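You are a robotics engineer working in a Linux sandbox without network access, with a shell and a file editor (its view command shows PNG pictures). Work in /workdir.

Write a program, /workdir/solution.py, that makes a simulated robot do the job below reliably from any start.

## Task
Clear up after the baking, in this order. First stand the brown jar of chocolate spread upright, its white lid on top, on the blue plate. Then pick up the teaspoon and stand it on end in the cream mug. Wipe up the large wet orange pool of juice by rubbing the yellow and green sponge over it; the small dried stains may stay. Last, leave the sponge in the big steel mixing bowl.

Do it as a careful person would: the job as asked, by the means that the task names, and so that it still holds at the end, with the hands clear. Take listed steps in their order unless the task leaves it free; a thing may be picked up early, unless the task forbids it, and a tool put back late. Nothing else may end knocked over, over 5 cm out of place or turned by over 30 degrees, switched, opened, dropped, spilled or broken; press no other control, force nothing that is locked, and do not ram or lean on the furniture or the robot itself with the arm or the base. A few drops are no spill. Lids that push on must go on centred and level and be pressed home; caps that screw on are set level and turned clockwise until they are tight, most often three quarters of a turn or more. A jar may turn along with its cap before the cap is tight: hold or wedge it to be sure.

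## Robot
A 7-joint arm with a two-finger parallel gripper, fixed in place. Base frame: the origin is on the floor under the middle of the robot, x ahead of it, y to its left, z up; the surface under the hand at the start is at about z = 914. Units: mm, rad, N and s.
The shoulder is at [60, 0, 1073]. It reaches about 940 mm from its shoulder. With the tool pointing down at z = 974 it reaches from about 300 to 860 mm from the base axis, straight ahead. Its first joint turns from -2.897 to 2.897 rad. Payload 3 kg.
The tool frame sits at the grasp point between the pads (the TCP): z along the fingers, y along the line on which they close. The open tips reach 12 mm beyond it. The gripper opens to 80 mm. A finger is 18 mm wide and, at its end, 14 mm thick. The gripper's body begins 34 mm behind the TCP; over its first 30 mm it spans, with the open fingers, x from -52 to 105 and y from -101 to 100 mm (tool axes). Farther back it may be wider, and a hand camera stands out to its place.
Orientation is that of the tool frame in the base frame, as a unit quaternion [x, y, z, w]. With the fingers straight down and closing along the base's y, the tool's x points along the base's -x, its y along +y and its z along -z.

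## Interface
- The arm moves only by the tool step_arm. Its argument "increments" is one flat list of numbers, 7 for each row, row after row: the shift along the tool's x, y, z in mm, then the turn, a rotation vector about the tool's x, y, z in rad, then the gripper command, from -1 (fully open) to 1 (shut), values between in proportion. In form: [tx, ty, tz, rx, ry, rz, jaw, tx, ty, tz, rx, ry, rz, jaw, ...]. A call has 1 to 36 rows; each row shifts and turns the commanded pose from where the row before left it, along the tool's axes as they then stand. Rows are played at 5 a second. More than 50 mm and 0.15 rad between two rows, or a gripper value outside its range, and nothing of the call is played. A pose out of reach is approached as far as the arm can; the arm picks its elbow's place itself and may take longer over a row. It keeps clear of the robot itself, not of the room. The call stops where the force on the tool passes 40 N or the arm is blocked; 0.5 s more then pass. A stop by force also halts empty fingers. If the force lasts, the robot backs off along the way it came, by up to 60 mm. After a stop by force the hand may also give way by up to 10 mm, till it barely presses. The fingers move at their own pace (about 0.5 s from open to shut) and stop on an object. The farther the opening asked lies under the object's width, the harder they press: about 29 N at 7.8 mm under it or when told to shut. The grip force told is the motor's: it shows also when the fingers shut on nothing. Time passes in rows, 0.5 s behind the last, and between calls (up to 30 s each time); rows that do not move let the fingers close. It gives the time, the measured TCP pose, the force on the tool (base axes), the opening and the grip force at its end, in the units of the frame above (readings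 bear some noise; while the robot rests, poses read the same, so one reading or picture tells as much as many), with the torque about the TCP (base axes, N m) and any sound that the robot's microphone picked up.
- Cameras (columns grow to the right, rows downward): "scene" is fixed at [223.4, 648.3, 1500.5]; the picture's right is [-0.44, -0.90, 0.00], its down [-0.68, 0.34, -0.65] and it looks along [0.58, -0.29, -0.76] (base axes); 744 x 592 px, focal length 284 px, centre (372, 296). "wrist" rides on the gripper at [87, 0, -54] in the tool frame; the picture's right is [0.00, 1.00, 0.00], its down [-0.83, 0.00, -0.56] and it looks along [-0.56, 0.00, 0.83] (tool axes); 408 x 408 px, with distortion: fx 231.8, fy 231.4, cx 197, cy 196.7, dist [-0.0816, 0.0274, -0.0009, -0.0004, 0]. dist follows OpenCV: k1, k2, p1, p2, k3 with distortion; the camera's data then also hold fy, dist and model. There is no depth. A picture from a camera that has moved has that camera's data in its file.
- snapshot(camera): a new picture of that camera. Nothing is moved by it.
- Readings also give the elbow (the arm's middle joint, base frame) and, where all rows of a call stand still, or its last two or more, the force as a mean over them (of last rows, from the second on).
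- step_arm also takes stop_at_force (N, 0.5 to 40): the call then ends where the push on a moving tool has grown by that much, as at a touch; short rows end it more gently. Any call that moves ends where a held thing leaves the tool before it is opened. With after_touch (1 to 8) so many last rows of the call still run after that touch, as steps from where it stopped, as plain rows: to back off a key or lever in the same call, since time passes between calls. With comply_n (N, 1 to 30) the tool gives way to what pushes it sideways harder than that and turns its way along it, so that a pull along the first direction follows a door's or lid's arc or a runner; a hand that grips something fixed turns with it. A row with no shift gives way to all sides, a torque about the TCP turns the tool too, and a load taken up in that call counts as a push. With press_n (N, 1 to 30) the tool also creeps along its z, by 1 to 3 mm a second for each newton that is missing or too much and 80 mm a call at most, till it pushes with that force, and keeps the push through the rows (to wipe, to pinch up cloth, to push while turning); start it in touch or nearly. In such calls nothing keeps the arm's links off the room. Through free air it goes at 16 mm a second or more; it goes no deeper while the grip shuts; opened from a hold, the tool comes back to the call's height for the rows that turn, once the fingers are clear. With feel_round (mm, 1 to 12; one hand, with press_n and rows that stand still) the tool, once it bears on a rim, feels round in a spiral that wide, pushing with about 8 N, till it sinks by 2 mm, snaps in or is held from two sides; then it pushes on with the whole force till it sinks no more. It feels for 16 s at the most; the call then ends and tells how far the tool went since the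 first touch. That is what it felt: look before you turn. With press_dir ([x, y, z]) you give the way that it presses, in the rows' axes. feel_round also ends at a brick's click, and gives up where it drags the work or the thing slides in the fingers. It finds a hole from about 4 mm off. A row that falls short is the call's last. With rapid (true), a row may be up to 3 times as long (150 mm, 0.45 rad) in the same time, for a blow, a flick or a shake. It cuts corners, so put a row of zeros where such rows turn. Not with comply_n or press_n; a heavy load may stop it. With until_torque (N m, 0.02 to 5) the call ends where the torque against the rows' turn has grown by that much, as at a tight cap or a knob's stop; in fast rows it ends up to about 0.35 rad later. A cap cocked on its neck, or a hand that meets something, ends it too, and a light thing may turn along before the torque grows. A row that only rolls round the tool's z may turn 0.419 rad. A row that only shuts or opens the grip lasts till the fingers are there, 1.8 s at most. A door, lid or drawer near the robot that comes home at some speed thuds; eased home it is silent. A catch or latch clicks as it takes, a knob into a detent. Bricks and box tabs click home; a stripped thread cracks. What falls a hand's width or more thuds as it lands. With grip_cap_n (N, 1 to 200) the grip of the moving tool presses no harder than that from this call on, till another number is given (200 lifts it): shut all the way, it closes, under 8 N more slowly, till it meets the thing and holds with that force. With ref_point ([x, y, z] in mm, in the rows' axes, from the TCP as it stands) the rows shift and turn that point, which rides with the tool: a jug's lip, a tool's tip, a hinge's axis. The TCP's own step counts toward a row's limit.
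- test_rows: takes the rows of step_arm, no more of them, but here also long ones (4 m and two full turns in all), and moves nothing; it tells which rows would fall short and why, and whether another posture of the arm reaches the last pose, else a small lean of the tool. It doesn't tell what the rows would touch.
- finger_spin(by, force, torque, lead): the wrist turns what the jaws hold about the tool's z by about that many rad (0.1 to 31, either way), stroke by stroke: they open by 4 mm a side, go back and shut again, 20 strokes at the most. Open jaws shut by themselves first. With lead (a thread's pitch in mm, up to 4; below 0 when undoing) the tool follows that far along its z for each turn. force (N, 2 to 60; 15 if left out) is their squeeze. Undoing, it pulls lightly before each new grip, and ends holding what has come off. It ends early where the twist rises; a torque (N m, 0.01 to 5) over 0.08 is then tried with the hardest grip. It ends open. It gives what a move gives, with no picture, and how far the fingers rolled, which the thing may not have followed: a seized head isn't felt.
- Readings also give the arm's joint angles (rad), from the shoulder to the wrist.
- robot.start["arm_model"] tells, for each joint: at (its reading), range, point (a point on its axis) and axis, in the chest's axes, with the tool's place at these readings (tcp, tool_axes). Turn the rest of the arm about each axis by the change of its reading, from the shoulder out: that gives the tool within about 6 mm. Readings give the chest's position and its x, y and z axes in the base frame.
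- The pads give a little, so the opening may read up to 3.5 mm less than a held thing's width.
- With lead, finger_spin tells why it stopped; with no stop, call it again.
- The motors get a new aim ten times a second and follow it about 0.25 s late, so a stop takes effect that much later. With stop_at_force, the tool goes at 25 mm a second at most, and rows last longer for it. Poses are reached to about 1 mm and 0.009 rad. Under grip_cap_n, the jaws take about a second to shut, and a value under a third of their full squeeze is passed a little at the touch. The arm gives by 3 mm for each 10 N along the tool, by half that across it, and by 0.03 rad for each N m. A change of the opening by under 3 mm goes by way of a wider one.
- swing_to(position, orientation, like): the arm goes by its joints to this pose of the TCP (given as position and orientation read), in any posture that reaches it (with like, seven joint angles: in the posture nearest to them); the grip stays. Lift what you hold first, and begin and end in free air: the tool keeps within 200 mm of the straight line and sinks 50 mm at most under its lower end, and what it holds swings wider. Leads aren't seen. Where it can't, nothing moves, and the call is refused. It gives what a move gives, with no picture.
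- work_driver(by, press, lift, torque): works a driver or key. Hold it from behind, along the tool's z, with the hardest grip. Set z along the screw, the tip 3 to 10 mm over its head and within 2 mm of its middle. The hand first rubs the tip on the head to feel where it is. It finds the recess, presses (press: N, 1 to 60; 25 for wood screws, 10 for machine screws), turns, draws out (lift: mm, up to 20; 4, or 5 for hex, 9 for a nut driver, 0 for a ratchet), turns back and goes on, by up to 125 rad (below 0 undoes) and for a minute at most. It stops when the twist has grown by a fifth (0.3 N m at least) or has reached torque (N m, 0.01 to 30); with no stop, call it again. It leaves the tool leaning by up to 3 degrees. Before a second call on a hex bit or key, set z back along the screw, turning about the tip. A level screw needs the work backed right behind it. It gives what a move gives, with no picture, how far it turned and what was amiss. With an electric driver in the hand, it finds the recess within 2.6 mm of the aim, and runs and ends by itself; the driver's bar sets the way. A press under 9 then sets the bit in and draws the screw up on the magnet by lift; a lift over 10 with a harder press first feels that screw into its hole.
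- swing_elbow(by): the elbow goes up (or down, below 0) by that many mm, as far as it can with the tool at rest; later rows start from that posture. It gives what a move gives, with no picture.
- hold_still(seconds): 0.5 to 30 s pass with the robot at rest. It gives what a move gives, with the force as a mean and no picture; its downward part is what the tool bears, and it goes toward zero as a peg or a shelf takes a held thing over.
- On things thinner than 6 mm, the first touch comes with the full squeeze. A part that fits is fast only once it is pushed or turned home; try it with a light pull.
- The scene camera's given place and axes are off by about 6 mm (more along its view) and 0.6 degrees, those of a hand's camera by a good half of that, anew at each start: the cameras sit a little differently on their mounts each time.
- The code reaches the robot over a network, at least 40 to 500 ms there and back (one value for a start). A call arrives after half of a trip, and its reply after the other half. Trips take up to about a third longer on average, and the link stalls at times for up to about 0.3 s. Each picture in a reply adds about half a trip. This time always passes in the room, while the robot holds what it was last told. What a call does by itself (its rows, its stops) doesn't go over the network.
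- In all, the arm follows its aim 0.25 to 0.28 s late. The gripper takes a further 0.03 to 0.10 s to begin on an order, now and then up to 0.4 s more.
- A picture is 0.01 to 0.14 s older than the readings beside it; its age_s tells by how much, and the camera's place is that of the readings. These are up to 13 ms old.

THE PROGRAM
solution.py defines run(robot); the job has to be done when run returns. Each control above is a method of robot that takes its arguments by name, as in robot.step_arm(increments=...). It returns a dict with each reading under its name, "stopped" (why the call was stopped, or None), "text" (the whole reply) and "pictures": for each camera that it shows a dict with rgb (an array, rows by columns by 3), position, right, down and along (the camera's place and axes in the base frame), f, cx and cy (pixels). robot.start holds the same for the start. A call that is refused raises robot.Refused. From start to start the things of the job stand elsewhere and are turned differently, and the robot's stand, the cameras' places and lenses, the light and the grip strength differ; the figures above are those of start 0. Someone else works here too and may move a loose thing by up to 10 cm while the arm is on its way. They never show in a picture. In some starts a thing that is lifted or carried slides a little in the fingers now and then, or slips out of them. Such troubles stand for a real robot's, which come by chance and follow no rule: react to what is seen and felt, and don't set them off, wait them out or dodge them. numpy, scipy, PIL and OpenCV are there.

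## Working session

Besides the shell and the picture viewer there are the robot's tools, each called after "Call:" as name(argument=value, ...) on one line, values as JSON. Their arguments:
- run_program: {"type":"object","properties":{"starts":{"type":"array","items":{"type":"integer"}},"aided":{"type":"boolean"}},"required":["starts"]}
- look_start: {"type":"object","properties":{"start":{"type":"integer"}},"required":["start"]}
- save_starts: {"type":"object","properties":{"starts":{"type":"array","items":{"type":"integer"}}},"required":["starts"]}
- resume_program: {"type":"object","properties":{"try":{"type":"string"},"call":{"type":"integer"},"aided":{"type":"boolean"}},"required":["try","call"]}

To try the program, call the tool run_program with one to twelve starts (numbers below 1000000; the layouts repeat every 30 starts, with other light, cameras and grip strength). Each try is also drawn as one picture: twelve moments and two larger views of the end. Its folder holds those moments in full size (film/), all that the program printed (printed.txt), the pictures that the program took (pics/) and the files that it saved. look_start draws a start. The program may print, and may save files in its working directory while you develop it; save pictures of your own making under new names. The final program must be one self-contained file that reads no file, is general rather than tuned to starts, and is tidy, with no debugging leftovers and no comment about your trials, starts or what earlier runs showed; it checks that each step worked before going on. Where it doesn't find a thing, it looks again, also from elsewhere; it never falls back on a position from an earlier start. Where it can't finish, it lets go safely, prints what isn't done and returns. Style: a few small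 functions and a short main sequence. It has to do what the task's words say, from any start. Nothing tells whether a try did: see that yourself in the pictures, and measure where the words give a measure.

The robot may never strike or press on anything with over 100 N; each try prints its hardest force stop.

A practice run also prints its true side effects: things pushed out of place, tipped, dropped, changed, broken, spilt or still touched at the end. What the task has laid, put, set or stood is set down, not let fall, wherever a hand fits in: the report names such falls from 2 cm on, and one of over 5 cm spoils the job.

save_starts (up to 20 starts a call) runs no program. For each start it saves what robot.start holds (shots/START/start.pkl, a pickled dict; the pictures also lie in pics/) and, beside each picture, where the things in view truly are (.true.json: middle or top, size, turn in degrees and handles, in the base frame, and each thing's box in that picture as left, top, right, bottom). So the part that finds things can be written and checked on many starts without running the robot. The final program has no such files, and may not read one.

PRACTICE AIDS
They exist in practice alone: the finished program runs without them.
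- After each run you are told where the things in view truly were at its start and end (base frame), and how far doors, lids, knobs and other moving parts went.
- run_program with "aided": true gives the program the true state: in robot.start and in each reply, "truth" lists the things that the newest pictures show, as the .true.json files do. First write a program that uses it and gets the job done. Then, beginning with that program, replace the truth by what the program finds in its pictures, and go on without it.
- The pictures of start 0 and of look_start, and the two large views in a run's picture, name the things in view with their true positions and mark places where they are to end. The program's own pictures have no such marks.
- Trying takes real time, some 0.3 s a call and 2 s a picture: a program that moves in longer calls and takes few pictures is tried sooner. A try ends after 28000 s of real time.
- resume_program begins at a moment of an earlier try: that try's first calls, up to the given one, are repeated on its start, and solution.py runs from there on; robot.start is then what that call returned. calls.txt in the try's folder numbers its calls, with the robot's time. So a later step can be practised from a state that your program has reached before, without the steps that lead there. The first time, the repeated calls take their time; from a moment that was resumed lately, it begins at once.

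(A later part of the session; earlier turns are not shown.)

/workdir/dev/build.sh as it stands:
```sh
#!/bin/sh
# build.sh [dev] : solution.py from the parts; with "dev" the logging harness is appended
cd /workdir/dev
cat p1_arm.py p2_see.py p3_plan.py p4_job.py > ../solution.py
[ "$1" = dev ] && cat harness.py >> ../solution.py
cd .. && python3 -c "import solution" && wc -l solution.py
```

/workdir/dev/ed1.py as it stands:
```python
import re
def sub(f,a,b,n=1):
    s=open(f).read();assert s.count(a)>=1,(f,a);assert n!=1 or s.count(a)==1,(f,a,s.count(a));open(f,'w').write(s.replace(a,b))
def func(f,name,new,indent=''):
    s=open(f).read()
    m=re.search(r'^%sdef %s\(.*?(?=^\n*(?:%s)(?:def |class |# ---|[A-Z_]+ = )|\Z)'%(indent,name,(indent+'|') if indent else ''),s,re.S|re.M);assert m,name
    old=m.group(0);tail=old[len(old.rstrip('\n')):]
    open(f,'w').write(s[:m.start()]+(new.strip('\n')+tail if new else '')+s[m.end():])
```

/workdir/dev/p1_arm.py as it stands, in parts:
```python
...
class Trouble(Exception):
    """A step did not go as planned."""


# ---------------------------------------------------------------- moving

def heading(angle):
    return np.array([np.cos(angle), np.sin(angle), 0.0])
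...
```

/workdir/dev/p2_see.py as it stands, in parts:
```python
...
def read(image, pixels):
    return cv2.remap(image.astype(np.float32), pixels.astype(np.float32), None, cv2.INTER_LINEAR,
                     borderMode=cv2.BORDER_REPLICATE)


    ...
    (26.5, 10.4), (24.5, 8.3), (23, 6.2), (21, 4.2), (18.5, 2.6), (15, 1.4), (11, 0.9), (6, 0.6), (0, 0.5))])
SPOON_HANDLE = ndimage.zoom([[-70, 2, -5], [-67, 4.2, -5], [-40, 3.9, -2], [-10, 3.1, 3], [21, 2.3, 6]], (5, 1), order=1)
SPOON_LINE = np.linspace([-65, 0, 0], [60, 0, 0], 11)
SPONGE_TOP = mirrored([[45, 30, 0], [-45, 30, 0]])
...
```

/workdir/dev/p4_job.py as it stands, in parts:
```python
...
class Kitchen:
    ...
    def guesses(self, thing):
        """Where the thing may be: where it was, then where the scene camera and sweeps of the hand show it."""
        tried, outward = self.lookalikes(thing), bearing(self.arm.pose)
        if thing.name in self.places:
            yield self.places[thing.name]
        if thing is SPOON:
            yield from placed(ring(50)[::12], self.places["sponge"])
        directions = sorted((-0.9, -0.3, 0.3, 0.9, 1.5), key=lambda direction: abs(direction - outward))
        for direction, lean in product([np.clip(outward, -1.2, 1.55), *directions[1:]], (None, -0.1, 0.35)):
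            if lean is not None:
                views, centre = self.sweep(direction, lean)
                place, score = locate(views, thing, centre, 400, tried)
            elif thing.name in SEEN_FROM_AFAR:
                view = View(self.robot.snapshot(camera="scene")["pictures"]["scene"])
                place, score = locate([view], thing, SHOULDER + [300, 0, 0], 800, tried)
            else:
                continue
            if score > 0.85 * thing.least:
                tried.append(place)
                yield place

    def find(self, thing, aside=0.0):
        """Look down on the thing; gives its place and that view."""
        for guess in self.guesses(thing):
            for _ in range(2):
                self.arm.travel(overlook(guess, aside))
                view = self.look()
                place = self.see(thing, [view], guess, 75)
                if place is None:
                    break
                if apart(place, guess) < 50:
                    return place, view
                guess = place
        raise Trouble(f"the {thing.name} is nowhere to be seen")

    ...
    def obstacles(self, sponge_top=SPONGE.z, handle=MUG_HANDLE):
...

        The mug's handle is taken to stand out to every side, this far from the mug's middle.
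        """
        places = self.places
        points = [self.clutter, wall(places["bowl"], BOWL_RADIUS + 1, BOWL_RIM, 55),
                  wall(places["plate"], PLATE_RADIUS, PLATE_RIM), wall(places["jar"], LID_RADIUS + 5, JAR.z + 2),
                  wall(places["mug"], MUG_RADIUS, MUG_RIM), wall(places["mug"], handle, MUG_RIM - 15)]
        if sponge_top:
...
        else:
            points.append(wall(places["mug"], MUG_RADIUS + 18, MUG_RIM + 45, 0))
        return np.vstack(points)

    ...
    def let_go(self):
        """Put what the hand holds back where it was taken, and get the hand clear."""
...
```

```bash
cd /workdir/dev; rm -f ../runs/045*/log.pkl; cat > e27.py <<'E'
from ed1 import *
sub('p1_arm.py','''    """A step did not go as planned."""
''','''    """A step did not go as planned."""


class Lost(Trouble):
    """A search of the whole work place did not show a thing."""
''')
sub('p4_job.py','raise Trouble(f"the {thing.name} is nowhere','raise Lost(f"the {thing.name} is nowhere')
func('p4_job.py','persist','''
def persist(kitchen, step, tries=15, searches=3):
    """Try the step till it works; after each failed try the hand lets go and gets clear."""
    while tries and searches:
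        try:
            step(kitchen)
            return True
        except (Trouble, kitchen.robot.Refused) as trouble:
            print(f"{step.__name__}: {trouble}")
            tries, searches = tries - 1, searches - isinstance(trouble, Lost)
        with suppress(Trouble, kitchen.robot.Refused):
            kitchen.let_go()
    return False
''')
sub('p2_see.py','SPOON_HANDLE = ndimage.zoom([[-70, 2, -5], [-67, 4.2, -5], [-40, 3.9, -2], [-10, 3.1, 3], [21, 2.3, 6]], (5, 1), order=1)',
'''SPOON_HANDLE = ndimage.zoom([[-70, 2, -5], [-67, 4.2, -5], [-40, 3.9, -2], [-10, 3.1, 3], [21, 2.3, 6]],
                            (5, 1), order=1)''')
sub('p4_job.py','''        """Points on all that the hand must keep clear of, the sponge up to this height; None if it is the tool.

        The mug's handle is taken to stand out to every side, this far from the mug's middle.
''','''        """Points on all that the hand must keep clear of.

        The sponge counts up to its top; with None it is the tool, and the spoon already stands in the mug.
        The mug's handle is taken to stand out to every side, this far from the mug's middle.
''')
sub('p4_job.py','''        """Where the thing may be: where it was, then where the scene camera and sweeps of the hand show it."""
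''','''        """Where the thing may be: where it was, then where the scene camera and sweeps of the hand show it.

        A fallen spoon may lie on the sponge, where sweeps don't show it.
        """
''')
E
python3 e27.py; sh build.sh; cd ..; awk 'length>120{print FILENAME": "FNR}' solution.py; python3 -m pyflakes solution.py 2>&1 | head; python3 - <<'E'
import re,ast
s=open('/workdir/solution.py').read();t=ast.parse(s)
names=[n.name for n in ast.walk(t) if isinstance(n,(ast.FunctionDef,ast.ClassDef))]+[x.id for n in t.body if isinstance(n,ast.Assign) for a in n.targets for x in ast.walk(a) if isinstance(x,ast.Name)]
print([n for n in names if len(re.findall(r'\b'+n+r'\b',s))<2])
E
diff dev/old/final_b.py solution.py | grep '^[<>]' | grep '^>' | cut -c3-
```

```text
1266 solution.py
python3.13: No module named pyflakes
['run']
from scipy.optimize import differential_evolution, least_squares
SPOON_LENGTH, SPOON_Z, SPOON_OPENING = 140.0, COUNTER + 7, 36.0
class Lost(Trouble):
    """A search of the whole work place did not show a thing."""


        """Go down till the fingertips touch, which they are expected to at the pose at the latest; True if they do."""
        return self.feel(shifted(pose, 4 * UP), 3) or self.feel(shifted(pose, -5 * UP), 3, 1.5)
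def on_sponge(top):
    """What lies within the sponge's outline and is not of its colours."""
    sponge = green_or_yellow(top)
    whole = (ndimage.grey_closing(sponge, int(36 / top.step)) > 0.5).astype(np.uint8)
    outlines = cv2.findContours(whole, cv2.RETR_EXTERNAL, cv2.CHAIN_APPROX_SIMPLE)[0]
    return cv2.fillPoly(whole, [cv2.convexHull(outline) for outline in outlines], 1) * (1 - sponge)


    return np.maximum(ramp(np.abs(level - ground), 5, 25) * ramp(ground, 95, 115), on_sponge(top)) * tint


SPOON_HANDLE = ndimage.zoom([[-70, 2, -5], [-67, 4.2, -5], [-40, 3.9, -2], [-10, 3.1, 3], [21, 2.3, 6]],
                            (5, 1), order=1)
# With a slope its outline lies in a slanted plane, and z is that plane's height over the origin.
Thing = namedtuple("Thing", "name outline z colour margin period least depth slope", defaults=(0, np.zeros(3)))
SPOON = Thing("spoon", mirrored([*SPOON_HANDLE, *SPOON_BOWL[:18]]), SPOON_Z + 1, shiny, 14, 2 * np.pi, 0.46)
    grid[..., 2] += grid @ thing.slope
def spoon_model(spoon):
    """The thing to look for, for a spoon that lies at (x, y, yaw, rise over the counter, dip of its tip)."""
    slope = -np.tan(spoon[4]) * heading(spoon[2])
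    return SPOON._replace(z=SPOON.z + spoon[3] - slope @ spoon[:3], slope=slope,
                          outline=SPOON.outline * [np.cos(spoon[4]), 1, 1])




def fit_spoon(views, place):
    """How the spoon that shows at the place lies: flat on the counter, unless the views clearly show it raised."""
    def misfit(spoons):
        x, y, yaw, rise, dip = spoons
        turns = Rotation.from_euler("ZY", np.c_[yaw, dip]).as_matrix()
        curves = np.einsum("nij,mj->nmi", turns, SPOON.outline) + np.c_[x, y, SPOON_Z + rise][:, None]
        middles = (curves + curves[:, ::-1]) / 2
        green = np.mean([read(green_or_yellow(view), view.project(middles)) for view in views], axis=(0, 2))
        sunk = np.maximum(COUNTER - curves[..., 2].min(axis=1), 0)
        return 0.5 * green + 0.02 * sunk - np.mean([support([view], curves, 0.6) for view in views], axis=0)
    flat = np.r_[place, 0.0, 0.0]
    bounds = flat[:, None] + [[-30, 30], [-30, 30], [-0.55, 0.55], [-3, 37], [-0.55, 0.55]]
    best = differential_evolution(misfit, bounds, strategy="randtobest1bin", recombination=0.9, popsize=100,
                                  maxiter=40, x0=flat, polish=False, vectorized=True, updating="deferred")
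    return best.x if best.x[3] > 9 and best.fun < -0.35 else flat


        high = [ducked(shifted(pose, shift)) for shift in (110 * UP + drift, 80 * UP + drift, 50 * UP + drift / 2)]
    along, turned = (np.cos(spoon[4]) * heading(spoon[2] + turn) - np.sin(spoon[4]) * UP for turn in (0, skew))
    point = np.r_[spoon[:2], SPOON_Z + spoon[3]] - back * along
    pose = pose_at(point, point[2] - 6 + tips, spoon[2] + skew + flip, lean)
    axis = turned @ axes(pose)
    tip = (point - pose[:3]) @ axes(pose) + (SPOON_LENGTH / 2 + back) * axis
    gap, way = way_down(pose, opening, points, scoop)
    return Grip(min(gap, room([pose], 0, points)), way, opening, tip, axis)


def level_lean(grip):
    """The lean at which the grip holds the spoon level."""
    return np.arctan(grip.axis[2] / grip.axis[0])


        grip = spoon_grip(spoon, back, min(lean - spoon[4], 0.7), points)
            scoop = spoon[:3] - back * heading(spoon[2]) + (back + 50) * heading(spoon[2] + skew)
            if grip.room > 3 and back + 18 * askew < 64 and -0.35 < level_lean(grip) < 0.75:
        spoon = np.r_[spot[:2], bearing(spot) + np.pi + twist, 0.0, 0.0]
        pose = pose_at(spoon, 0, spoon[2] + flip, level_lean(grip))
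        pose[:3] = np.r_[spoon[:2], SPOON_Z] + SPOON_LENGTH / 2 * heading(spoon[2]) - axes(pose) @ grip.tip
    shifts = [(spot - spoon[:3]) * [1, 1, 0] for spot in spots if 50 < apart(spot, spoon) < 140]
        self.places, self.views, self.clutter, self.spots, self.border, self.pool = {}, [], None, None, None, None
        """Where the thing may be: where it was, then where the scene camera and sweeps of the hand show it.

        A fallen spoon may lie on the sponge, where sweeps don't show it.
        """
        if thing is SPOON:
            yield from placed(ring(50)[::12], self.places["sponge"])
        raise Lost(f"the {thing.name} is nowhere to be seen")
        self.views, self.clutter = views, points[~known]
    def obstacles(self, sponge_top=SPONGE.z, handle=MUG_HANDLE):
        """Points on all that the hand must keep clear of.
        The sponge counts up to its top; with None it is the tool, and the spoon already stands in the mug.
        if sponge_top:
            points += [wall(end, 35, sponge_top) for end in placed([[-17, 0, 0], [17, 0, 0]], places["sponge"])]
def find_spoon(kitchen):
    """Where and how the spoon lies; if it is raised, what was taken for clutter along it is forgotten."""
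    place, view = kitchen.find(SPOON)
    spoon = fit_spoon(kitchen.views + [view], place)
    if spoon[3]:
        gaps = cKDTree(placed(SPOON_LINE, spoon)[:, :2]).query(kitchen.clutter[:, :2])[0]
        kitchen.clutter = kitchen.clutter[gaps > 22]
    return spoon


def grip_spoon(kitchen):
    """Pick the spoon up; gives the grip, and whether it can stand the spoon in the mug."""
    arm, spoon = kitchen.arm, find_spoon(kitchen)
    mug, raised = kitchen.places["mug"], spoon[3] > 0
    sponge_top = SPONGE.z - 10 * raised
    points = kitchen.obstacles(sponge_top)
        points = kitchen.obstacles(sponge_top, MUG_RADIUS)
        lane = lane_to_free_spoon(spoon, kitchen.spots, kitchen.border, points)
        kitchen.drag(lane, COUNTER + 22 + spoon[3], 0, points)
    grip = kitchen.reach_for(spoon_model(spoon), spoon[:3], grips)
    if raised:
        arm.feel(grip.way[-1], 3)
    elif not arm.touch_down(grip.way[-1]):
    way = way_to_lay_spoon(grip, kitchen.spots, kitchen.border, kitchen.places["mug"], kitchen.obstacles())
        merit, (over, pose) = spoon_stands(mug, tip, axis, kitchen.obstacles(handle=MUG_RADIUS))[0]
        sponge, points = kitchen.find(SPONGE)[0], kitchen.obstacles(None)
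        kitchen.rub(wiping_lanes(kitchen.pool, crosswise), COUNTER + 20, kitchen.obstacles(None))
def persist(kitchen, step, tries=15, searches=3):
    while tries and searches:
            tries, searches = tries - 1, searches - isinstance(trouble, Lost)
```

```bash
cd /workdir; for f in runs/*/printed.txt; do n=$(grep -c nowhere $f); [ $n -gt 0 ] && grep -q "All done" $f && echo $f $n; done; cp solution.py dev/old/final_c.py; md5sum solution.py; grep -c "harness\|Spy\|DROP" solution.py
```

```text
runs/013_start129/printed.txt 1
runs/028_start363/printed.txt 2
41769547577130f447a065d01e029919  solution.py
0
```

Call:
run_program(starts=[424,425,426,427,428,429,430,431,432,433,434,435])

```text
start 424: the program ran to its end; ended at 417 s after 217 calls; force stops 0; side effects: none; picture: runs/046_start424/film.png
truly, at the start (base frame, mm): choc spread jar middle [488.0, 177.0, 973.0], turned -45.0 degrees; side plate middle [733.0, -84.0, 924.0], turned -38.0 degrees; teaspoon middle [567.0, 462.0, 921.0], turned 147.0 degrees; mug middle [699.0, 580.0, 961.0], turned 31.0 degrees; sponge middle [375.0, 585.0, 930.0]; steel mixing bowl middle [488.0, 177.0, 976.0], turned -45.0 degrees; lid middle [488.0, 177.0, 1021.0], turned -45.0 degrees
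truly, at the end (base frame, mm): choc spread jar middle [732.0, -83.0, 975.0], turned -75.0 degrees; side plate middle [733.0, -84.0, 924.0], turned -38.0 degrees; teaspoon middle [701.0, 584.0, 985.0], turned -138.0 degrees; mug middle [699.0, 580.0, 961.0], turned 31.0 degrees; sponge middle [489.0, 179.0, 934.0]; steel mixing bowl middle [488.0, 177.0, 976.0], turned -45.0 degrees; side plate middle [686.0, 318.0, 924.0], turned -45.0 degrees; lid middle [732.0, -83.0, 1024.0], turned -75.0 degrees
truly, parts that move: coffee drawer slides from 0 (shut) to 380 (open) mm: 0 at the start, 0 to 0 on the way, 0 at the end
stand_spoon_in_mug: the spoon is no longer under the hand
stand_spoon_in_mug: the spoon first had to be drawn out of a tight place
All done.

start 425: the program ran to its end; ended at 291 s after 156 calls; force stops 0; side effects: none; picture: runs/046_start425/film.png
truly, at the start (base frame, mm): choc spread jar middle [417.0, 177.0, 973.0], turned -45.0 degrees; side plate middle [677.0, -113.0, 924.0], turned 164.0 degrees; teaspoon middle [286.0, 429.0, 921.0], turned -61.0 degrees; mug middle [567.0, 568.0, 961.0], turned 50.0 degrees; sponge middle [455.0, 422.0, 930.0]; steel mixing bowl middle [417.0, 177.0, 976.0], turned -45.0 degrees; can lid middle [169.0, 721.0, 1024.0], turned -45.0 degrees; coffee pod middle [184.0, 615.0, 936.0], turned -45.0 degrees; pod jar lid middle [70.0, 764.0, 1028.0], turned 17.0 degrees; food can middle [169.0, 721.0, 968.0], turned -45.0 degrees; coffee pod middle [237.0, 668.0, 936.0], turned -5.0 degrees; pod jar middle [70.0, 764.0, 975.0], turned 17.0 degrees
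truly, at the end (base frame, mm): choc spread jar middle [675.0, -114.0, 975.0], turned -82.0 degrees; side plate middle [677.0, -113.0, 924.0], turned 164.0 degrees; teaspoon middle [572.0, 568.0, 985.0], turned -130.0 degrees; mug middle [567.0, 568.0, 961.0], turned 50.0 degrees; sponge middle [413.0, 172.0, 934.0]; steel mixing bowl middle [417.0, 177.0, 976.0], turned -45.0 degrees; side plate middle [615.0, 318.0, 924.0], turned -45.0 degrees; lid middle [675.0, -114.0, 1024.0], turned -82.0 degrees
truly, parts that move: utensil drawer slides from 0 (shut) to 380 (open) mm: 0 at the start, 0 to 0 on the way, 0 at the end; coffee drawer slides from 0 (shut) to 380 (open) mm: 0 at the start, 0 to 0 on the way, 0 at the end; degreaser trigger turns from 0 (shut) to 22 (open) degrees: -0 at the start, -0 to -0 on the way, -0 at the end
stand_spoon_in_mug: the spoon is no longer under the hand
All done.

start 426: the program ran to its end; ended at 396 s after 240 calls; force stops 1, the hardest at 40 N; side effects: none; picture: runs/046_start426/film.png
truly, at the start (base frame, mm): choc spread jar middle [420.0, -270.0, 973.0], turned -90.0 degrees; side plate middle [387.0, -647.0, 924.0], turned -43.0 degrees; teaspoon middle [587.0, -15.0, 921.0], turned 174.0 degrees; mug middle [688.0, -121.0, 961.0], turned -81.0 degrees; sponge middle [725.0, 38.0, 930.0]; steel mixing bowl middle [420.0, -270.0, 976.0], turned -90.0 degrees; lid middle [420.0, -270.0, 1021.0], turned -90.0 degrees
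truly, at the end (base frame, mm): choc spread jar middle [388.0, -649.0, 975.0], turned -116.0 degrees; side plate middle [387.0, -647.0, 924.0], turned -43.0 degrees; teaspoon middle [708.0, -109.0, 986.0], turned 173.0 degrees; mug middle [688.0, -121.0, 961.0], turned -81.0 degrees; sponge middle [420.0, -271.0, 934.0]; steel mixing bowl middle [420.0, -270.0, 976.0], turned -90.0 degrees; side plate middle [660.0, -310.0, 924.0], turned -90.0 degrees; lid middle [388.0, -649.0, 1024.0], turned -116.0 degrees
stand_spoon_in_mug: the spoon is no longer under the hand
All done.

start 427: the program ran to its end; ended at 312 s after 175 calls; force stops 0; side effects: none; picture: runs/046_start427/film.png
truly, at the start (base frame, mm): choc spread jar middle [523.0, 141.0, 973.0], turned -45.0 degrees; side plate middle [717.0, -127.0, 924.0], turned -20.0 degrees; teaspoon middle [564.0, 605.0, 921.0], turned 97.0 degrees; mug middle [648.0, 481.0, 961.0], turned 38.0 degrees; sponge middle [393.0, 511.0, 930.0]; steel mixing bowl middle [523.0, 141.0, 976.0], turned -45.0 degrees; coffee pod middle [290.0, 580.0, 936.0], turned -45.0 degrees; can lid middle [276.0, 686.0, 1024.0], turned -45.0 degrees; coffee pod middle [343.0, 633.0, 936.0], turned -5.0 degrees; food can middle [276.0, 686.0, 968.0], turned -45.0 degrees; lid middle [523.0, 141.0, 1021.0], turned -45.0 degrees; pod jar middle [177.0, 728.0, 975.0], turned 17.0 degrees
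truly, at the end (base frame, mm): choc spread jar middle [718.0, -128.0, 975.0], turned -72.0 degrees; side plate middle [717.0, -127.0, 924.0], turned -20.0 degrees; teaspoon middle [654.0, 481.0, 986.0], turned -141.0 degrees; mug middle [648.0, 481.0, 961.0], turned 38.0 degrees; sponge middle [522.0, 141.0, 934.0]; steel mixing bowl middle [523.0, 141.0, 976.0], turned -45.0 degrees; side plate middle [721.0, 283.0, 924.0], turned -45.0 degrees; lid middle [718.0, -128.0, 1024.0], turned -72.0 degrees
truly, parts that move: utensil drawer slides from 0 (shut) to 380 (open) mm: 0 at the start, 0 to 0 on the way, 0 at the end; coffee drawer slides from 0 (shut) to 380 (open) mm: 0 at the start, 0 to 0 on the way, 0 at the end; degreaser trigger turns from 0 (shut) to 22 (open) degrees: -0 at the start, -0 to -0 on the way, -0 at the end
All done.

start 428: the program ran to its end; ended at 464 s after 245 calls; force stops 0; side effects: none; picture: runs/046_start428/film.png
truly, at the start (base frame, mm): choc spread jar middle [420.0, -170.0, 973.0], turned -90.0 degrees; side plate middle [407.0, -604.0, 924.0], turned -103.0 degrees; teaspoon middle [561.0, 118.0, 921.0], turned -54.0 degrees; mug middle [706.0, 6.0, 961.0], turned -168.0 degrees; sponge middle [689.0, 127.0, 930.0]; steel mixing bowl middle [420.0, -170.0, 976.0], turned -90.0 degrees; lid middle [420.0, -170.0, 1021.0], turned -90.0 degrees; side plate middle [660.0, -210.0, 924.0], turned -90.0 degrees
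truly, at the end (base frame, mm): choc spread jar middle [405.0, -604.0, 975.0], turned -125.0 degrees; side plate middle [407.0, -604.0, 924.0], turned -103.0 degrees; teaspoon middle [743.0, 6.0, 985.0], turned 175.0 degrees; mug middle [706.0, 6.0, 961.0], turned -167.0 degrees; sponge middle [423.0, -173.0, 934.0]; steel mixing bowl middle [420.0, -170.0, 976.0], turned -90.0 degrees; side plate middle [660.0, -210.0, 924.0], turned -90.0 degrees
truly, parts that move: coffee drawer slides from 0 (shut) to 380 (open) mm: 0 at the start, 0 to 0 on the way, 0 at the end; degreaser trigger turns from 0 (shut) to 22 (open) degrees: -0 at the start, -0 to -0 on the way, -0 at the end
stand_spoon_in_mug: the spoon is no longer under the hand
stand_spoon_in_mug: the spoon is no longer under the hand
All done.

start 429: the program ran to its end; ended at 527 s after 322 calls; force stops 0; side effects: none; picture: runs/046_start429/film.png
truly, at the start (base frame, mm): choc spread jar middle [523.0, 142.0, 973.0], turned -45.0 degrees; side plate middle [759.0, -134.0, 924.0], turned -8.0 degrees; teaspoon middle [503.0, 384.0, 921.0], turned 68.0 degrees; mug middle [549.0, 574.0, 961.0], turned -167.0 degrees; sponge middle [360.0, 526.0, 930.0]; steel mixing bowl middle [523.0, 142.0, 976.0], turned -45.0 degrees; lid middle [523.0, 142.0, 1021.0], turned -45.0 degrees
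truly, at the end (base frame, mm): choc spread jar middle [759.0, -134.0, 975.0], turned -73.0 degrees; side plate middle [759.0, -134.0, 924.0], turned -8.0 degrees; teaspoon middle [581.0, 592.0, 985.0], turned -129.0 degrees; mug middle [549.0, 574.0, 961.0], turned -167.0 degrees; sponge middle [524.0, 143.0, 934.0]; steel mixing bowl middle [523.0, 142.0, 976.0], turned -45.0 degrees; side plate middle [721.0, 283.0, 924.0], turned -45.0 degrees; lid middle [759.0, -134.0, 1024.0], turned -73.0 degrees
truly, parts that move: coffee drawer slides from 0 (shut) to 380 (open) mm: 0 at the start, 0 to 0 on the way, 0 at the end; degreaser trigger turns from 0 (shut) to 22 (open) degrees: -0 at the start, -0 to -0 on the way, -0 at the end; cutlery drawer slides from 0 (shut) to 380 (open) mm: 0 at the start, 0 to 0 on the way, 0 at the end
stand_spoon_in_mug: the arm stopped on its way (stopped in row 7: the held thing left the tool; the commanded pose is now the measured one)
stand_spoon_in_mug: the arm stopped in a swing (the held thing left the tool; the commanded pose is now the measured one)
stand_spoon_in_mug: the arm stopped on its way (stopped in row 20: the held thing left the tool; the commanded pose is now the measured one)
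All done.

start 430: the program ran to its end; ended at 314 s after 159 calls; force stops 0; side effects: none; picture: runs/046_start430/film.png
truly, at the start (base frame, mm): choc spread jar middle [452.0, 212.0, 973.0], turned -45.0 degrees; side plate middle [665.0, -66.0, 924.0], turned -115.0 degrees; teaspoon middle [459.0, 524.0, 921.0], turned 153.0 degrees; mug middle [620.0, 605.0, 961.0], turned 93.0 degrees; sponge middle [276.0, 533.0, 930.0]; steel mixing bowl middle [452.0, 212.0, 976.0], turned -45.0 degrees; coffee pod middle [219.0, 651.0, 936.0], turned -45.0 degrees; can lid middle [205.0, 757.0, 1024.0], turned -45.0 degrees; pod jar lid middle [106.0, 799.0, 1028.0], turned 17.0 degrees; coffee pod middle [272.0, 704.0, 936.0], turned -5.0 degrees; food can middle [205.0, 757.0, 968.0], turned -45.0 degrees; pod jar middle [106.0, 799.0, 975.0], turned 17.0 degrees
truly, at the end (base frame, mm): choc spread jar middle [665.0, -67.0, 975.0], turned -80.0 degrees; side plate middle [665.0, -66.0, 924.0], turned -115.0 degrees; teaspoon middle [636.0, 602.0, 985.0], turned -135.0 degrees; mug middle [620.0, 605.0, 961.0], turned 93.0 degrees; sponge middle [457.0, 214.0, 934.0]; steel mixing bowl middle [452.0, 212.0, 976.0], turned -45.0 degrees; side plate middle [650.0, 354.0, 924.0], turned -45.0 degrees; lid middle [665.0, -67.0, 1024.0], turned -80.0 degrees
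truly, parts that move: utensil drawer slides from 0 (shut) to 380 (open) mm: 0 at the start, 0 to 0 on the way, 0 at the end; coffee drawer slides from 0 (shut) to 380 (open) mm: 0 at the start, 0 to 0 on the way, 0 at the end
All done.

start 431: the program ran to its end; ended at 327 s after 163 calls; force stops 0; side effects: none; picture: runs/046_start431/film.png
truly, at the start (base frame, mm): choc spread jar middle [488.0, 177.0, 973.0], turned -45.0 degrees; side plate middle [663.0, -63.0, 924.0], turned 81.0 degrees; teaspoon middle [307.0, 535.0, 921.0], turned -131.0 degrees; mug middle [676.0, 566.0, 961.0], turned 16.0 degrees; sponge middle [426.0, 393.0, 930.0]; steel mixing bowl middle [488.0, 177.0, 976.0], turned -45.0 degrees; lid middle [488.0, 177.0, 1021.0], turned -45.0 degrees
truly, at the end (base frame, mm): choc spread jar middle [664.0, -62.0, 975.0], turned -73.0 degrees; side plate middle [663.0, -63.0, 924.0], turned 81.0 degrees; teaspoon middle [677.0, 568.0, 984.0], turned -142.0 degrees; mug middle [677.0, 564.0, 961.0], turned 14.0 degrees; sponge middle [495.0, 177.0, 935.0]; steel mixing bowl middle [488.0, 177.0, 976.0], turned -45.0 degrees; lid middle [664.0, -62.0, 1024.0], turned -73.0 degrees; side plate middle [686.0, 318.0, 924.0], turned -45.0 degrees
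truly, parts that move: coffee drawer slides from 0 (shut) to 380 (open) mm: 0 at the start, 0 to 0 on the way, 0 at the end
All done.

start 432: the program ran to its end; ended at 296 s after 147 calls; force stops 0; side effects: none; picture: runs/046_start432/film.png
truly, at the start (base frame, mm): choc spread jar middle [417.0, 177.0, 973.0], turned -45.0 degrees; side plate middle [611.0, -55.0, 924.0], turned 54.0 degrees; teaspoon middle [358.0, 398.0, 921.0], turned -99.0 degrees; mug middle [599.0, 600.0, 961.0], turned -112.0 degrees; sponge middle [251.0, 517.0, 930.0]; steel mixing bowl middle [417.0, 177.0, 976.0], turned -45.0 degrees; lid middle [417.0, 177.0, 1021.0], turned -45.0 degrees
truly, at the end (base frame, mm): choc spread jar middle [612.0, -56.0, 975.0], turned -77.0 degrees; side plate middle [611.0, -55.0, 924.0], turned 54.0 degrees; teaspoon middle [625.0, 630.0, 986.0], turned -138.0 degrees; mug middle [599.0, 600.0, 961.0], turned -112.0 degrees; sponge middle [421.0, 176.0, 934.0]; steel mixing bowl middle [417.0, 177.0, 976.0], turned -45.0 degrees; lid middle [612.0, -56.0, 1024.0], turned -77.0 degrees; side plate middle [615.0, 318.0, 924.0], turned -45.0 degrees
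truly, parts that move: coffee drawer slides from 0 (shut) to 380 (open) mm: 0 at the start, 0 to 0 on the way, 0 at the end; degreaser trigger turns from 0 (shut) to 22 (open) degrees: -0 at the start, -0 to -0 on the way, -0 at the end
All done.

start 433: the program ran to its end; ended at 287 s after 163 calls; force stops 0; side effects: none; picture: runs/046_start433/film.png
truly, at the start (base frame, mm): choc spread jar middle [488.0, 177.0, 973.0], turned -45.0 degrees; side plate middle [629.0, -70.0, 924.0], turned 135.0 degrees; teaspoon middle [499.0, 470.0, 921.0], turned -68.0 degrees; mug middle [637.0, 501.0, 961.0], turned -131.0 degrees; sponge middle [459.0, 624.0, 930.0]; steel mixing bowl middle [488.0, 177.0, 976.0], turned -45.0 degrees; lid middle [488.0, 177.0, 1021.0], turned -45.0 degrees
truly, at the end (base frame, mm): choc spread jar middle [632.0, -71.0, 975.0], turned -74.0 degrees; side plate middle [629.0, -70.0, 924.0], turned 135.0 degrees; teaspoon middle [666.0, 527.0, 985.0], turned -140.0 degrees; mug middle [637.0, 501.0, 961.0], turned -131.0 degrees; sponge middle [490.0, 176.0, 934.0]; steel mixing bowl middle [488.0, 177.0, 976.0], turned -45.0 degrees; lid middle [632.0, -71.0, 1024.0], turned -74.0 degrees; side plate middle [686.0, 318.0, 924.0], turned -45.0 degrees
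truly, parts that move: coffee drawer slides from 0 (shut) to 380 (open) mm: 0 at the start, 0 to 0 on the way, 0 at the end; degreaser trigger turns from 0 (shut) to 22 (open) degrees: -0 at the start, -0 to -0 on the way, -0 at the end
stand_spoon_in_mug: the arm stopped on its way (stopped in row 10: the held thing left the tool; the commanded pose is now the measured one)
All done.

start 434: the program ran to its end; ended at 284 s after 157 calls; force stops 0; side effects: none; picture: runs/046_start434/film.png
truly, at the start (base frame, mm): choc spread jar middle [470.0, -220.0, 973.0], turned -90.0 degrees; side plate middle [446.0, -556.0, 924.0], turned 179.0 degrees; teaspoon middle [583.0, 0.0, 921.0], turned -102.0 degrees; mug middle [856.0, -36.0, 961.0], turned 20.0 degrees; sponge middle [693.0, 97.0, 930.0]; steel mixing bowl middle [470.0, -220.0, 976.0], turned -90.0 degrees; lid middle [470.0, -220.0, 1021.0], turned -90.0 degrees
truly, at the end (base frame, mm): choc spread jar middle [446.0, -557.0, 975.0], turned -117.0 degrees; side plate middle [446.0, -556.0, 924.0], turned 179.0 degrees; teaspoon middle [859.0, -44.0, 984.0], turned 176.0 degrees; mug middle [856.0, -36.0, 961.0], turned 20.0 degrees; sponge middle [481.0, -227.0, 938.0]; steel mixing bowl middle [470.0, -220.0, 976.0], turned -90.0 degrees; side plate middle [710.0, -260.0, 924.0], turned -90.0 degrees; lid middle [446.0, -557.0, 1024.0], turned -117.0 degrees
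truly, parts that move: coffee drawer slides from 0 (shut) to 380 (open) mm: 0 at the start, 0 to 0 on the way, 0 at the end; utensil drawer slides from 0 (shut) to 380 (open) mm: 0 at the start, 0 to 0 on the way, 0 at the end; degreaser trigger turns from 0 (shut) to 22 (open) degrees: -0 at the start, -0 to -0 on the way, -0 at the end
All done.

start 435: the program ran to its end; ended at 275 s after 163 calls; force stops 0; side effects: none; picture: runs/046_start435/film.png
truly, at the start (base frame, mm): choc spread jar middle [523.0, 212.0, 973.0], turned -45.0 degrees; side plate middle [701.0, -59.0, 924.0], turned 33.0 degrees; teaspoon middle [537.0, 438.0, 921.0], turned -50.0 degrees; mug middle [635.0, 587.0, 961.0], turned 25.0 degrees; sponge middle [459.0, 576.0, 930.0]; steel mixing bowl middle [523.0, 212.0, 976.0], turned -45.0 degrees
truly, at the end (base frame, mm): choc spread jar middle [703.0, -60.0, 975.0], turned -75.0 degrees; side plate middle [701.0, -59.0, 924.0], turned 33.0 degrees; teaspoon middle [634.0, 594.0, 985.0], turned -132.0 degrees; mug middle [635.0, 587.0, 961.0], turned 25.0 degrees; sponge middle [526.0, 212.0, 934.0]; steel mixing bowl middle [523.0, 212.0, 976.0], turned -45.0 degrees; lid middle [703.0, -60.0, 1024.0], turned -75.0 degrees; side plate middle [721.0, 354.0, 924.0], turned -45.0 degrees
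truly, parts that move: coffee drawer slides from 0 (shut) to 380 (open) mm: 0 at the start, 0 to 0 on the way, 0 at the end; degreaser trigger turns from 0 (shut) to 22 (open) degrees: -0 at the start, -0 to -0 on the way, -0 at the end
All done.
```

```bash
cd /workdir; cat dev/mont.py; python3 dev/mont.py 046; ls /tmp/m*.png; ls runs/046_start426 runs/046_start426/film
```

```text
# mont.py RUN : end views of all tries of a run -> /tmp/m1.png
import sys,glob
from PIL import Image, ImageDraw
ds=sorted(glob.glob(f'/workdir/runs/{sys.argv[1]}_start*'))
M=Image.new('RGB',(4*400,320*-(-len(ds)//4)))
for i,d in enumerate(ds):
    im=Image.open(sorted(glob.glob(d+'/film/*.png'))[-1]).convert('RGB').crop((68,0,572,400)).resize((400,320),Image.LANCZOS)
    ImageDraw.Draw(im).text((5,5),d.split('start')[-1],fill=(255,0,0));M.paste(im,((i%4)*400,(i//4)*320))
M.save('/tmp/m1.png')
/tmp/m.png
/tmp/m1.png
/tmp/m2.png
/tmp/m3.png
runs/046_start426:
calls.txt
film
film.png
pics
printed.txt
solution.py

runs/046_start426/film:
00_0s.png
01_17s.png
02_42s.png
03_59s.png
04_81s.png
05_106s.png
06_140s.png
07_175s.png
08_220s.png
09_263s.png
10_328s.png
11_396s.png
```

View /tmp/m1.png

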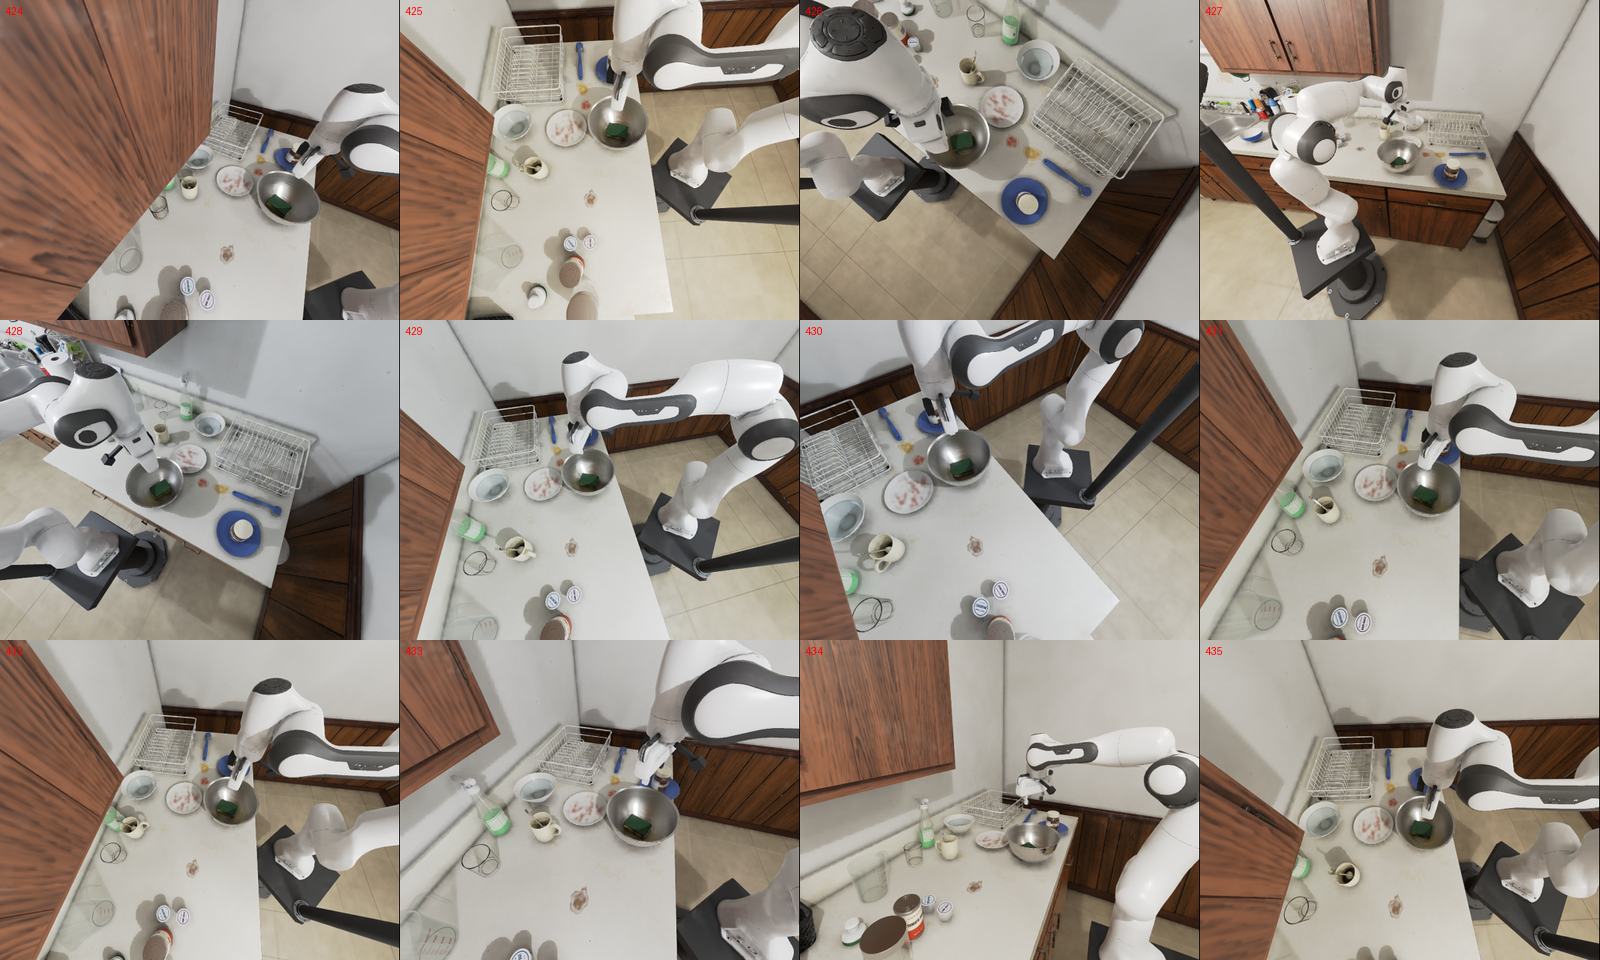

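```bash
cd /workdir; md5sum solution.py dev/old/final_c.py; wc -l solution.py; for s in 426 427 428; do echo == $s; ls runs/046_start$s/pics | grep png | tail -14 | tr '\n' ' '; echo; cat runs/046_start$s/printed.txt | cut -c1-200; done; cat dev/up.py; grep -n -i "stop" runs/046_start426/calls.txt | cut -c1-260 | head -30
```

```text
41769547577130f447a065d01e029919  solution.py
41769547577130f447a065d01e029919  dev/old/final_c.py
1266 solution.py
== 426
202_wrist.png 204_wrist.png 211_wrist.png 213_wrist.png 215_wrist.png 218_wrist.png 220_wrist.png 233_wrist.png 239_wrist.png 243_wrist.png 268_wrist.png 270_wrist.png 272_wrist.png 278_wrist.png 
stand_spoon_in_mug: the spoon is no longer under the hand
All done.
== 427
135_wrist.png 137_wrist.png 144_wrist.png 146_wrist.png 149_wrist.png 151_wrist.png 153_wrist.png 162_wrist.png 168_wrist.png 173_wrist.png 198_wrist.png 200_wrist.png 202_wrist.png 208_wrist.png 
All done.
== 428
218_wrist.png 220_wrist.png 227_wrist.png 229_wrist.png 231_wrist.png 233_wrist.png 235_wrist.png 249_wrist.png 252_wrist.png 256_wrist.png 276_wrist.png 279_wrist.png 281_wrist.png 286_wrist.png 
stand_spoon_in_mug: the spoon is no longer under the hand
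stand_spoon_in_mug: the spoon is no longer under the hand
All done.
# up.py RUN : list the pictures of an unaided try with call time and camera height;  up.py RUN n1,n2,.. cols scale : montage
import sys,glob,json,numpy as np
from PIL import Image,ImageDraw
run=sys.argv[1]
fs=[f for f in sorted(glob.glob(f'/workdir/runs/{run}/pics/*.png')) if '/000_' not in f]
ts=[l.split() for l in open(f'/workdir/runs/{run}/calls.txt') if 'snapshot' in l]
if len(sys.argv)==2:
    print(' '.join(f"{i}:c{t[0]}:{float(t[1]):.0f}s:z{json.load(open(f[:-4]+'.json'))['position'][2]-914:.0f}" for i,(f,t) in enumerate(zip(fs,ts))))
else:
    sel=[int(x) for x in sys.argv[2].split(',')];cols=int(sys.argv[3]);S=int(408*float(sys.argv[4]))
    M=Image.new('RGB',(S*cols,S*-(-len(sel)//cols)))
    for k,i in enumerate(sel):
        im=Image.open(fs[i]).convert('RGB').resize((S,S));ImageDraw.Draw(im).text((3,3),f'{i} c{ts[i][0]} {ts[i][1]}s',fill=(255,0,0));M.paste(im,((k%cols)*S,(k//cols)*S))
    M.save('/tmp/m.png')
```

```bash
cd /workdir; for s in 426 427 428; do echo == $s; python3 dev/up.py 046_start$s | tr ' ' '\n' | tail -10 | tr '\n' ' '; echo; done; ls runs/046_start426; head -5 runs/046_start426/calls.txt | cut -c1-200; awk '{print $3}' runs/046_start426/calls.txt | sort | uniq -c; grep -n -i -E "force|block" runs/046_start426/calls.txt | cut -c1-220 | head -30
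```

```text
== 426
63:c184:276s:z298 64:c186:279s:z367 65:c188:281s:z294 66:c200:309s:z299 67:c205:318s:z187 68:c209:324s:z101 69:c231:379s:z354 70:c233:382s:z355 71:c235:383s:z289 72:c240:396s:z353 
== 427
34:c123:202s:z317 35:c125:204s:z354 36:c127:206s:z347 37:c135:225s:z355 38:c140:233s:z186 39:c144:239s:z100 40:c166:295s:z354 41:c168:298s:z355 42:c170:299s:z288 43:c175:312s:z353 
== 428
64:c195:345s:z294 65:c197:348s:z362 66:c199:351s:z297 67:c211:382s:z305 68:c214:388s:z186 69:c218:394s:z101 70:c236:444s:z353 71:c238:448s:z354 72:c240:449s:z288 73:c245:463s:z354 
calls.txt
film
film.png
pics
printed.txt
solution.py
1 0.1 s snapshot
2 3.1 s step_arm
3 3.2 s snapshot
4 4.6 s step_arm
5 4.7 s snapshot
    240 s
```

```bash
cd /workdir; python3 dev/up.py 046_start426 66,69,70,71 4 0.8; cp /tmp/m.png /tmp/a.png; python3 dev/up.py 046_start427 37,40,41,42 4 0.8; cp /tmp/m.png /tmp/b.png; python3 dev/up.py 046_start428 67,70,71,72 4 0.8; cp /tmp/m.png /tmp/c.png; python3 -c "
from PIL import Image
ims=[Image.open(f'/tmp/{c}.png') for c in 'abc']
M=Image.new('RGB',(ims[0].width,sum(i.height for i in ims)))
y=0
for i in ims: M.paste(i,(0,y)); y+=i.height
M.save('/tmp/m2.png')"; grep -n "" runs/046_start426/calls.txt | awk 'NF>4' | head -20
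```

```text
(no output)
```

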